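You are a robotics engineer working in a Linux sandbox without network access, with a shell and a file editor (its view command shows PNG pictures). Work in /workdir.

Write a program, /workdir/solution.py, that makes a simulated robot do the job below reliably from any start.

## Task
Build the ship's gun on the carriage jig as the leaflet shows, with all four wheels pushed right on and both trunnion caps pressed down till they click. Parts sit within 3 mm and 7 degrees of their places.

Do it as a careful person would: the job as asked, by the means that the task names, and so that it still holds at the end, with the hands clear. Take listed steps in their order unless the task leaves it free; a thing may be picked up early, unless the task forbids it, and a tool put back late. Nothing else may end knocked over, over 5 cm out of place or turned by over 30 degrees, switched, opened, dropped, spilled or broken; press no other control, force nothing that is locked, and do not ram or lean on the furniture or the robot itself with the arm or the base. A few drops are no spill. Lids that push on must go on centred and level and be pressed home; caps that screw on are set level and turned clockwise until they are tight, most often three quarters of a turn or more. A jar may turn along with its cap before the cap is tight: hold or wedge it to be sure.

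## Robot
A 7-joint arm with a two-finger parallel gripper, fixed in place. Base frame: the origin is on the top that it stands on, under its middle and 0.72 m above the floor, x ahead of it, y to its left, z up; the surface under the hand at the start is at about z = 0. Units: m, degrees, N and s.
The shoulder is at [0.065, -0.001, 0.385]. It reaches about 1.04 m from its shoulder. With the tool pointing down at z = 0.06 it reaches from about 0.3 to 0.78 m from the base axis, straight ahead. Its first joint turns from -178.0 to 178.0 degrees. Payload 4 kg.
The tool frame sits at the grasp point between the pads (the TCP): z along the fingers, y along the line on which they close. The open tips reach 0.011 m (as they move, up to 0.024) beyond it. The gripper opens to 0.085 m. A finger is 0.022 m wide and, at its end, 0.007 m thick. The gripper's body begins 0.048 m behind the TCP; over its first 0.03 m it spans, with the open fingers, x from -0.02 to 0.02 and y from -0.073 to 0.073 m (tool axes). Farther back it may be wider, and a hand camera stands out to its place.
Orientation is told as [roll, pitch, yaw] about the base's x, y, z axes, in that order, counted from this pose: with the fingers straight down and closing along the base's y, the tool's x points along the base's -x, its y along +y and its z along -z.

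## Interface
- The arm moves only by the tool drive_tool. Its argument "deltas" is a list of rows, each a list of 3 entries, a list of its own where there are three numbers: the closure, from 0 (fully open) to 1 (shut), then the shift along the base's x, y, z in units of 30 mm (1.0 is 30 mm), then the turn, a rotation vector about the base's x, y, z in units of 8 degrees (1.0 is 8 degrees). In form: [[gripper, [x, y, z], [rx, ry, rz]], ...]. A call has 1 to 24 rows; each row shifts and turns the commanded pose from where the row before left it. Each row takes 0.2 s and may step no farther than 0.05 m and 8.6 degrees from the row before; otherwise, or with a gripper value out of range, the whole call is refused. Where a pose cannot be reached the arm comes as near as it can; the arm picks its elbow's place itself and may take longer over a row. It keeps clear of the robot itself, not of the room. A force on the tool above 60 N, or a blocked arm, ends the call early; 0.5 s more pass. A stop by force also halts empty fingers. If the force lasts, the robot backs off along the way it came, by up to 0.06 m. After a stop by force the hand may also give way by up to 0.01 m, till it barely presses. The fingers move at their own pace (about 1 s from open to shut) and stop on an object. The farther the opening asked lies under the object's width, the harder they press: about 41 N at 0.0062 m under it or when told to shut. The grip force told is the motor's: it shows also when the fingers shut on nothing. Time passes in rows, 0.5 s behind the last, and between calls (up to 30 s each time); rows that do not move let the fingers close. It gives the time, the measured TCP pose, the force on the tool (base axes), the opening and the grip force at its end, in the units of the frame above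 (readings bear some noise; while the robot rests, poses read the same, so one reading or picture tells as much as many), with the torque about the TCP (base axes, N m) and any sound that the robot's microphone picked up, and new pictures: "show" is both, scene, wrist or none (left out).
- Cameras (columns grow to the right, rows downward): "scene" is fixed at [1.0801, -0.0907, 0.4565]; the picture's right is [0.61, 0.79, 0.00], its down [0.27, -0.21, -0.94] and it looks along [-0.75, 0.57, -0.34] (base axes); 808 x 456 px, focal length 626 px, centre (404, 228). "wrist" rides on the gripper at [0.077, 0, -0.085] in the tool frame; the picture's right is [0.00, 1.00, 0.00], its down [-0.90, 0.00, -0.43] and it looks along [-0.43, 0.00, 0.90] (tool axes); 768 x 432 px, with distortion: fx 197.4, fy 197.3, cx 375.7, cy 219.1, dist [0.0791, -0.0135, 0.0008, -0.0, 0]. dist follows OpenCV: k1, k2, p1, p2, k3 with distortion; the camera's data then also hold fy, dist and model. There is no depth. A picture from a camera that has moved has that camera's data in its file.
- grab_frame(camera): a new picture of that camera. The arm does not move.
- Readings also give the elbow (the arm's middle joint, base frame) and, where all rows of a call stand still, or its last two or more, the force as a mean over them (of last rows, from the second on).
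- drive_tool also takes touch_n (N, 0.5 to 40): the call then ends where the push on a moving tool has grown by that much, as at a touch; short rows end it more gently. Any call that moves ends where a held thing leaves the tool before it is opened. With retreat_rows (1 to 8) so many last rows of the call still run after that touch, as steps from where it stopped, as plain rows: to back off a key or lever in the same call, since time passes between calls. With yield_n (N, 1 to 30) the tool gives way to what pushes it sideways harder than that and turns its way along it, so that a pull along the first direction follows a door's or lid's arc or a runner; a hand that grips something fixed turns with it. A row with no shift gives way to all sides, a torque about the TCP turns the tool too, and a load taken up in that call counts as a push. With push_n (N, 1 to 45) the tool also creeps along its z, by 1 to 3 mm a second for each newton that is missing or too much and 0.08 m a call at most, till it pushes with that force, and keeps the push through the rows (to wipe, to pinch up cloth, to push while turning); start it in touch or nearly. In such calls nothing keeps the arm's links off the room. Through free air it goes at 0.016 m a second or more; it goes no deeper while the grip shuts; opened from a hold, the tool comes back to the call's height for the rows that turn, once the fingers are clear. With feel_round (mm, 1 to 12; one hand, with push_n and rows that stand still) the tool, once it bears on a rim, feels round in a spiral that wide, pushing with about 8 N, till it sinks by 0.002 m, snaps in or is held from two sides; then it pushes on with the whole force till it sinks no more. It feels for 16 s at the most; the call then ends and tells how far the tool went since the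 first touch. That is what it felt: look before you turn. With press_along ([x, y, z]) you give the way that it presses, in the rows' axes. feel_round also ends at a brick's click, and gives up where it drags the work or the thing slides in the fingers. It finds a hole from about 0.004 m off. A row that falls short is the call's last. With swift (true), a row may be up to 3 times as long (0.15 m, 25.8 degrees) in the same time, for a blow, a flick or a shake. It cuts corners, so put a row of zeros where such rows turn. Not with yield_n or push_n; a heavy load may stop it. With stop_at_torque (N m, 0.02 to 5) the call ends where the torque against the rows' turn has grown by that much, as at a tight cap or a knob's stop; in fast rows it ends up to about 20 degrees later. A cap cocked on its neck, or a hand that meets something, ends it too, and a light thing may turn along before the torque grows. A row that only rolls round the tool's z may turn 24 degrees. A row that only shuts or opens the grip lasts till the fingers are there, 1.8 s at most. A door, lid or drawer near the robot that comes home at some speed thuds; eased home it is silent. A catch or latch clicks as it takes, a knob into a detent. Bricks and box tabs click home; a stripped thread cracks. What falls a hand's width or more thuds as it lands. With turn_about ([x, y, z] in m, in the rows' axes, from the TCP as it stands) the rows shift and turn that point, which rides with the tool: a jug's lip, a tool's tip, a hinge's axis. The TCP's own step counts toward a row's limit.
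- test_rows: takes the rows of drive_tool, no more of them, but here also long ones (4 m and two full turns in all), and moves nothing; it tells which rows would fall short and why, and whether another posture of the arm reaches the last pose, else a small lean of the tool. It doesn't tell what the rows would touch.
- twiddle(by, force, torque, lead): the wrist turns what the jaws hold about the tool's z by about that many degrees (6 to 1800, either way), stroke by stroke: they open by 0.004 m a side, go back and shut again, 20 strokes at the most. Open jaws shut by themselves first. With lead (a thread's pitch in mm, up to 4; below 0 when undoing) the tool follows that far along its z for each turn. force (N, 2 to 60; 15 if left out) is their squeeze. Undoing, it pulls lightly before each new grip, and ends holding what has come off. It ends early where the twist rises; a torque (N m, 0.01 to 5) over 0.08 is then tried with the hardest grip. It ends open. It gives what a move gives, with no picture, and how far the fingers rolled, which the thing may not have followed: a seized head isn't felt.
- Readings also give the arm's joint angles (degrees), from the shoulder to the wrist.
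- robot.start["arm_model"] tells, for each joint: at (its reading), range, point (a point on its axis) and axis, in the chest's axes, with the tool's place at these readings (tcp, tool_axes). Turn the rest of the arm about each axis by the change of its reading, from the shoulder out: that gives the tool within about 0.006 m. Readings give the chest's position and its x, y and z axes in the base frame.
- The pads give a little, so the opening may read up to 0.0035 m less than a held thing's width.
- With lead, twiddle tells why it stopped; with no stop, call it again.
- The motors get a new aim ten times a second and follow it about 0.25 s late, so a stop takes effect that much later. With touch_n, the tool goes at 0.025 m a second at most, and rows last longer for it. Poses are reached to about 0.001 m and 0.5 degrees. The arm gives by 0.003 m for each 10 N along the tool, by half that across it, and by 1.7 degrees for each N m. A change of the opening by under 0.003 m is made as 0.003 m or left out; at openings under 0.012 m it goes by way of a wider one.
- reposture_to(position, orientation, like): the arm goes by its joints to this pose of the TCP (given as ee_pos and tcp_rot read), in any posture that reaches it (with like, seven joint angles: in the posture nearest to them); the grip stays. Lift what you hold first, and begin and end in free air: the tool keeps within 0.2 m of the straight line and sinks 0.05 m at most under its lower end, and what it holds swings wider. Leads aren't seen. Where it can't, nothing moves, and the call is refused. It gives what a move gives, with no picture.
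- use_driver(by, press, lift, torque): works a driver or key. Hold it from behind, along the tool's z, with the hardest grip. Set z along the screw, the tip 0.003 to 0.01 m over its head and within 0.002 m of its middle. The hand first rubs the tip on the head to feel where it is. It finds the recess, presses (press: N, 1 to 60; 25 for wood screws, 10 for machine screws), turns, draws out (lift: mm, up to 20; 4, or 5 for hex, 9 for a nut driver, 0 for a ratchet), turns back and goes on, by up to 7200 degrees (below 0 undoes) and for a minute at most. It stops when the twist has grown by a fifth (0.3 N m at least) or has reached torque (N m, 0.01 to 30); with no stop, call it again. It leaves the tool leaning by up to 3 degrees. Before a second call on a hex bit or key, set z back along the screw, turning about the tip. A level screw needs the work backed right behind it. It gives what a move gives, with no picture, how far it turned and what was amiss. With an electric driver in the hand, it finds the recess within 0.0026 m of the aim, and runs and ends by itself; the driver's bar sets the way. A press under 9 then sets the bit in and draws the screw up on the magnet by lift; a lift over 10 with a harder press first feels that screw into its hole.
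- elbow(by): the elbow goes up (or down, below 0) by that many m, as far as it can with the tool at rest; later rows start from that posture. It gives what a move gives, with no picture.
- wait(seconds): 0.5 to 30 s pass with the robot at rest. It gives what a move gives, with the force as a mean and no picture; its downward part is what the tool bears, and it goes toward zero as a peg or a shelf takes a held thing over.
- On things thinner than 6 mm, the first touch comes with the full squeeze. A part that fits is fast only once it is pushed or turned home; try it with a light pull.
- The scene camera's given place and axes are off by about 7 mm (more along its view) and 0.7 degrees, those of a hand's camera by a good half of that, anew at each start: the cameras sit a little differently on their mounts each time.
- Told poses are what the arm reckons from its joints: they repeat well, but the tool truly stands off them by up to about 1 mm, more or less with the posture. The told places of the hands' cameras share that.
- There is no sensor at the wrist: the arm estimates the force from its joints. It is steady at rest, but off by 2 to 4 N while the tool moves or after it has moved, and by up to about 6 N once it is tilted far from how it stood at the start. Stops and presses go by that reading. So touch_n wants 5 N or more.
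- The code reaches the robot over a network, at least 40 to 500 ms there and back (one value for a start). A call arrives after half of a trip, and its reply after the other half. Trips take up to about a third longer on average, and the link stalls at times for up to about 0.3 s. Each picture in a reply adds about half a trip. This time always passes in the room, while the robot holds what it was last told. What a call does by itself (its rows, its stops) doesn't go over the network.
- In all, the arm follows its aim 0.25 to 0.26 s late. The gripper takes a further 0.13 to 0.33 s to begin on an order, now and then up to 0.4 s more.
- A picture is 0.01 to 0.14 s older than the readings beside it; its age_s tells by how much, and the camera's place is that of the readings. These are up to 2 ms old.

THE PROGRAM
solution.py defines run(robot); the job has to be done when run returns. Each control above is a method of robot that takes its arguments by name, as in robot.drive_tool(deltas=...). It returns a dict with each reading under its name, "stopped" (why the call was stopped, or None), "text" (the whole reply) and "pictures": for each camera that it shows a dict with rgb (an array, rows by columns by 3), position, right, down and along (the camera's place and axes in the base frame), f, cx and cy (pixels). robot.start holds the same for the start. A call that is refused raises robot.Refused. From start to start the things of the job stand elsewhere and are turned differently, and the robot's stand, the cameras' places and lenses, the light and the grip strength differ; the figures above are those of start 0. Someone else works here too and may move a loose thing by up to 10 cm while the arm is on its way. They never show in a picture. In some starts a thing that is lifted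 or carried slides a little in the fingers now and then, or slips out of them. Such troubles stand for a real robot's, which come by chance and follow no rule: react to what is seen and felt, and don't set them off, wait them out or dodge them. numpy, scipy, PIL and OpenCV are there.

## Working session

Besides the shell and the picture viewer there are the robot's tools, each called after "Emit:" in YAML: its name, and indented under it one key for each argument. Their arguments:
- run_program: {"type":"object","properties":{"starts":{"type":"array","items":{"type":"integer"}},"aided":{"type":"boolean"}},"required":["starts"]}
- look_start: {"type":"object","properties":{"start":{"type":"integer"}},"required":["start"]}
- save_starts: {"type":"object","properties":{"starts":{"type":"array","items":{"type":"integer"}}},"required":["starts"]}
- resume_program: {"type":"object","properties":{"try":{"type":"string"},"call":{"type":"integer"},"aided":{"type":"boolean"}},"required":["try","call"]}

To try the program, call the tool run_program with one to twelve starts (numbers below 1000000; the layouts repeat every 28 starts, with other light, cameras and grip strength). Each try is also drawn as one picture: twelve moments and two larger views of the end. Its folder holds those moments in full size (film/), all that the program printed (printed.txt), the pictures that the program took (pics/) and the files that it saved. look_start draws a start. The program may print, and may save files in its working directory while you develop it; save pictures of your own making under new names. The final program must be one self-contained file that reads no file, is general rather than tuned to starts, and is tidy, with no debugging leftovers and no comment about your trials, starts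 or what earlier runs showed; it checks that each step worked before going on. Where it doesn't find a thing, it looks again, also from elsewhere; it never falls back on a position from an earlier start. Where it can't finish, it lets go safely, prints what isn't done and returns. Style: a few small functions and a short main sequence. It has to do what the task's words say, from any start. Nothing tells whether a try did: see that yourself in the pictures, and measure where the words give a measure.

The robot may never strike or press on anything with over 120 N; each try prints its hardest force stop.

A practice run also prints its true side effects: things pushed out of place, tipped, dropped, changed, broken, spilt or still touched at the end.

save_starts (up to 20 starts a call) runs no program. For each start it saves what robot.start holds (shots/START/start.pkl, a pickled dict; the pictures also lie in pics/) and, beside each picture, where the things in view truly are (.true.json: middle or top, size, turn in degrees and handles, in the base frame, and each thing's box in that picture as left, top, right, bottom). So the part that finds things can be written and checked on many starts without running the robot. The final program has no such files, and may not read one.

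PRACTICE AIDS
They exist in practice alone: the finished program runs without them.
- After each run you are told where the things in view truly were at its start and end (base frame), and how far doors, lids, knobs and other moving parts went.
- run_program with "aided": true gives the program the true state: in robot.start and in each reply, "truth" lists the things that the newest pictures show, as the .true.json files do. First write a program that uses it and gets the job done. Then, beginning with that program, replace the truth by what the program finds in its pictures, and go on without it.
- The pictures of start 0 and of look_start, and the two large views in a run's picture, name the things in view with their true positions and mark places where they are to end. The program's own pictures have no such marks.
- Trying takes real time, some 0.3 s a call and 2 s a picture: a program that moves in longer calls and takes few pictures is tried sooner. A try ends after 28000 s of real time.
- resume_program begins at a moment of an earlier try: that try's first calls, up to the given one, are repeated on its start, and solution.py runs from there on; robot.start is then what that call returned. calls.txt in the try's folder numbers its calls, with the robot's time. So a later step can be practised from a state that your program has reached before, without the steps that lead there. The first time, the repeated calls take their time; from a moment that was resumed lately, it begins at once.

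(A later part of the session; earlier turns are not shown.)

View /workdir/runs/042_start222/film.png

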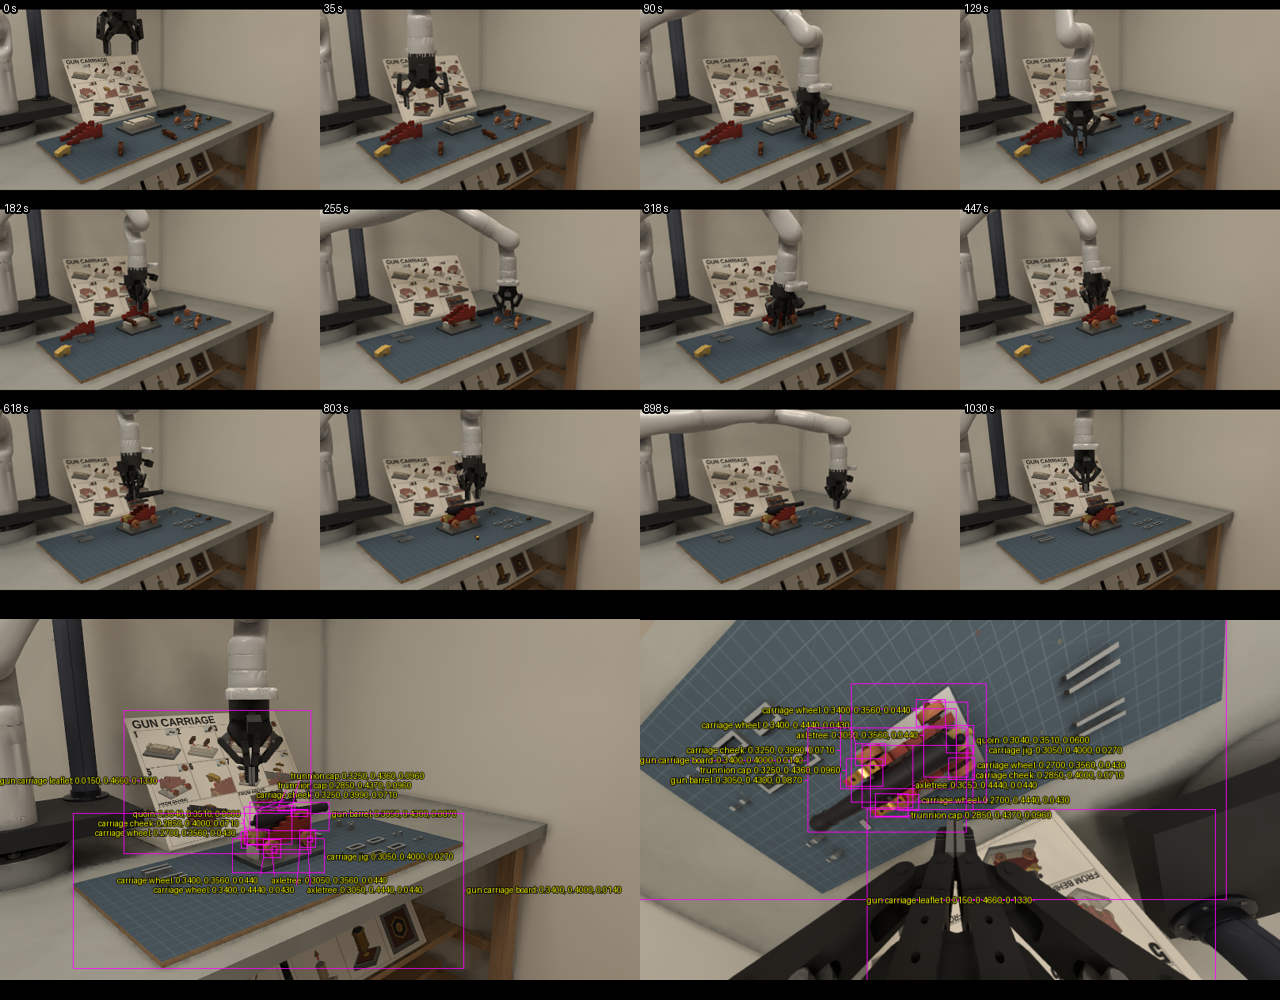

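View /workdir/runs/042_start227/film.png

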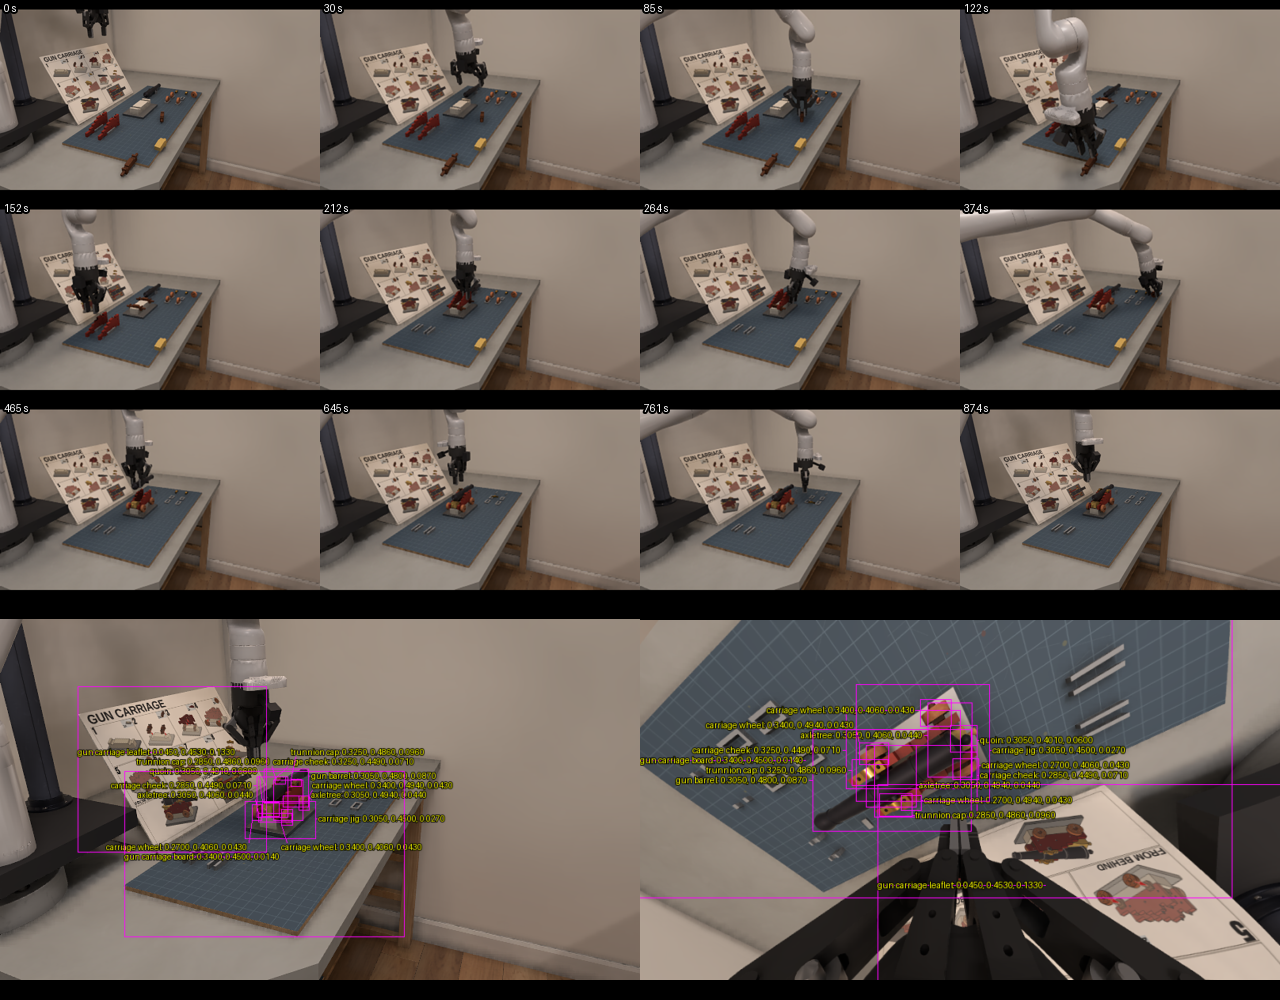

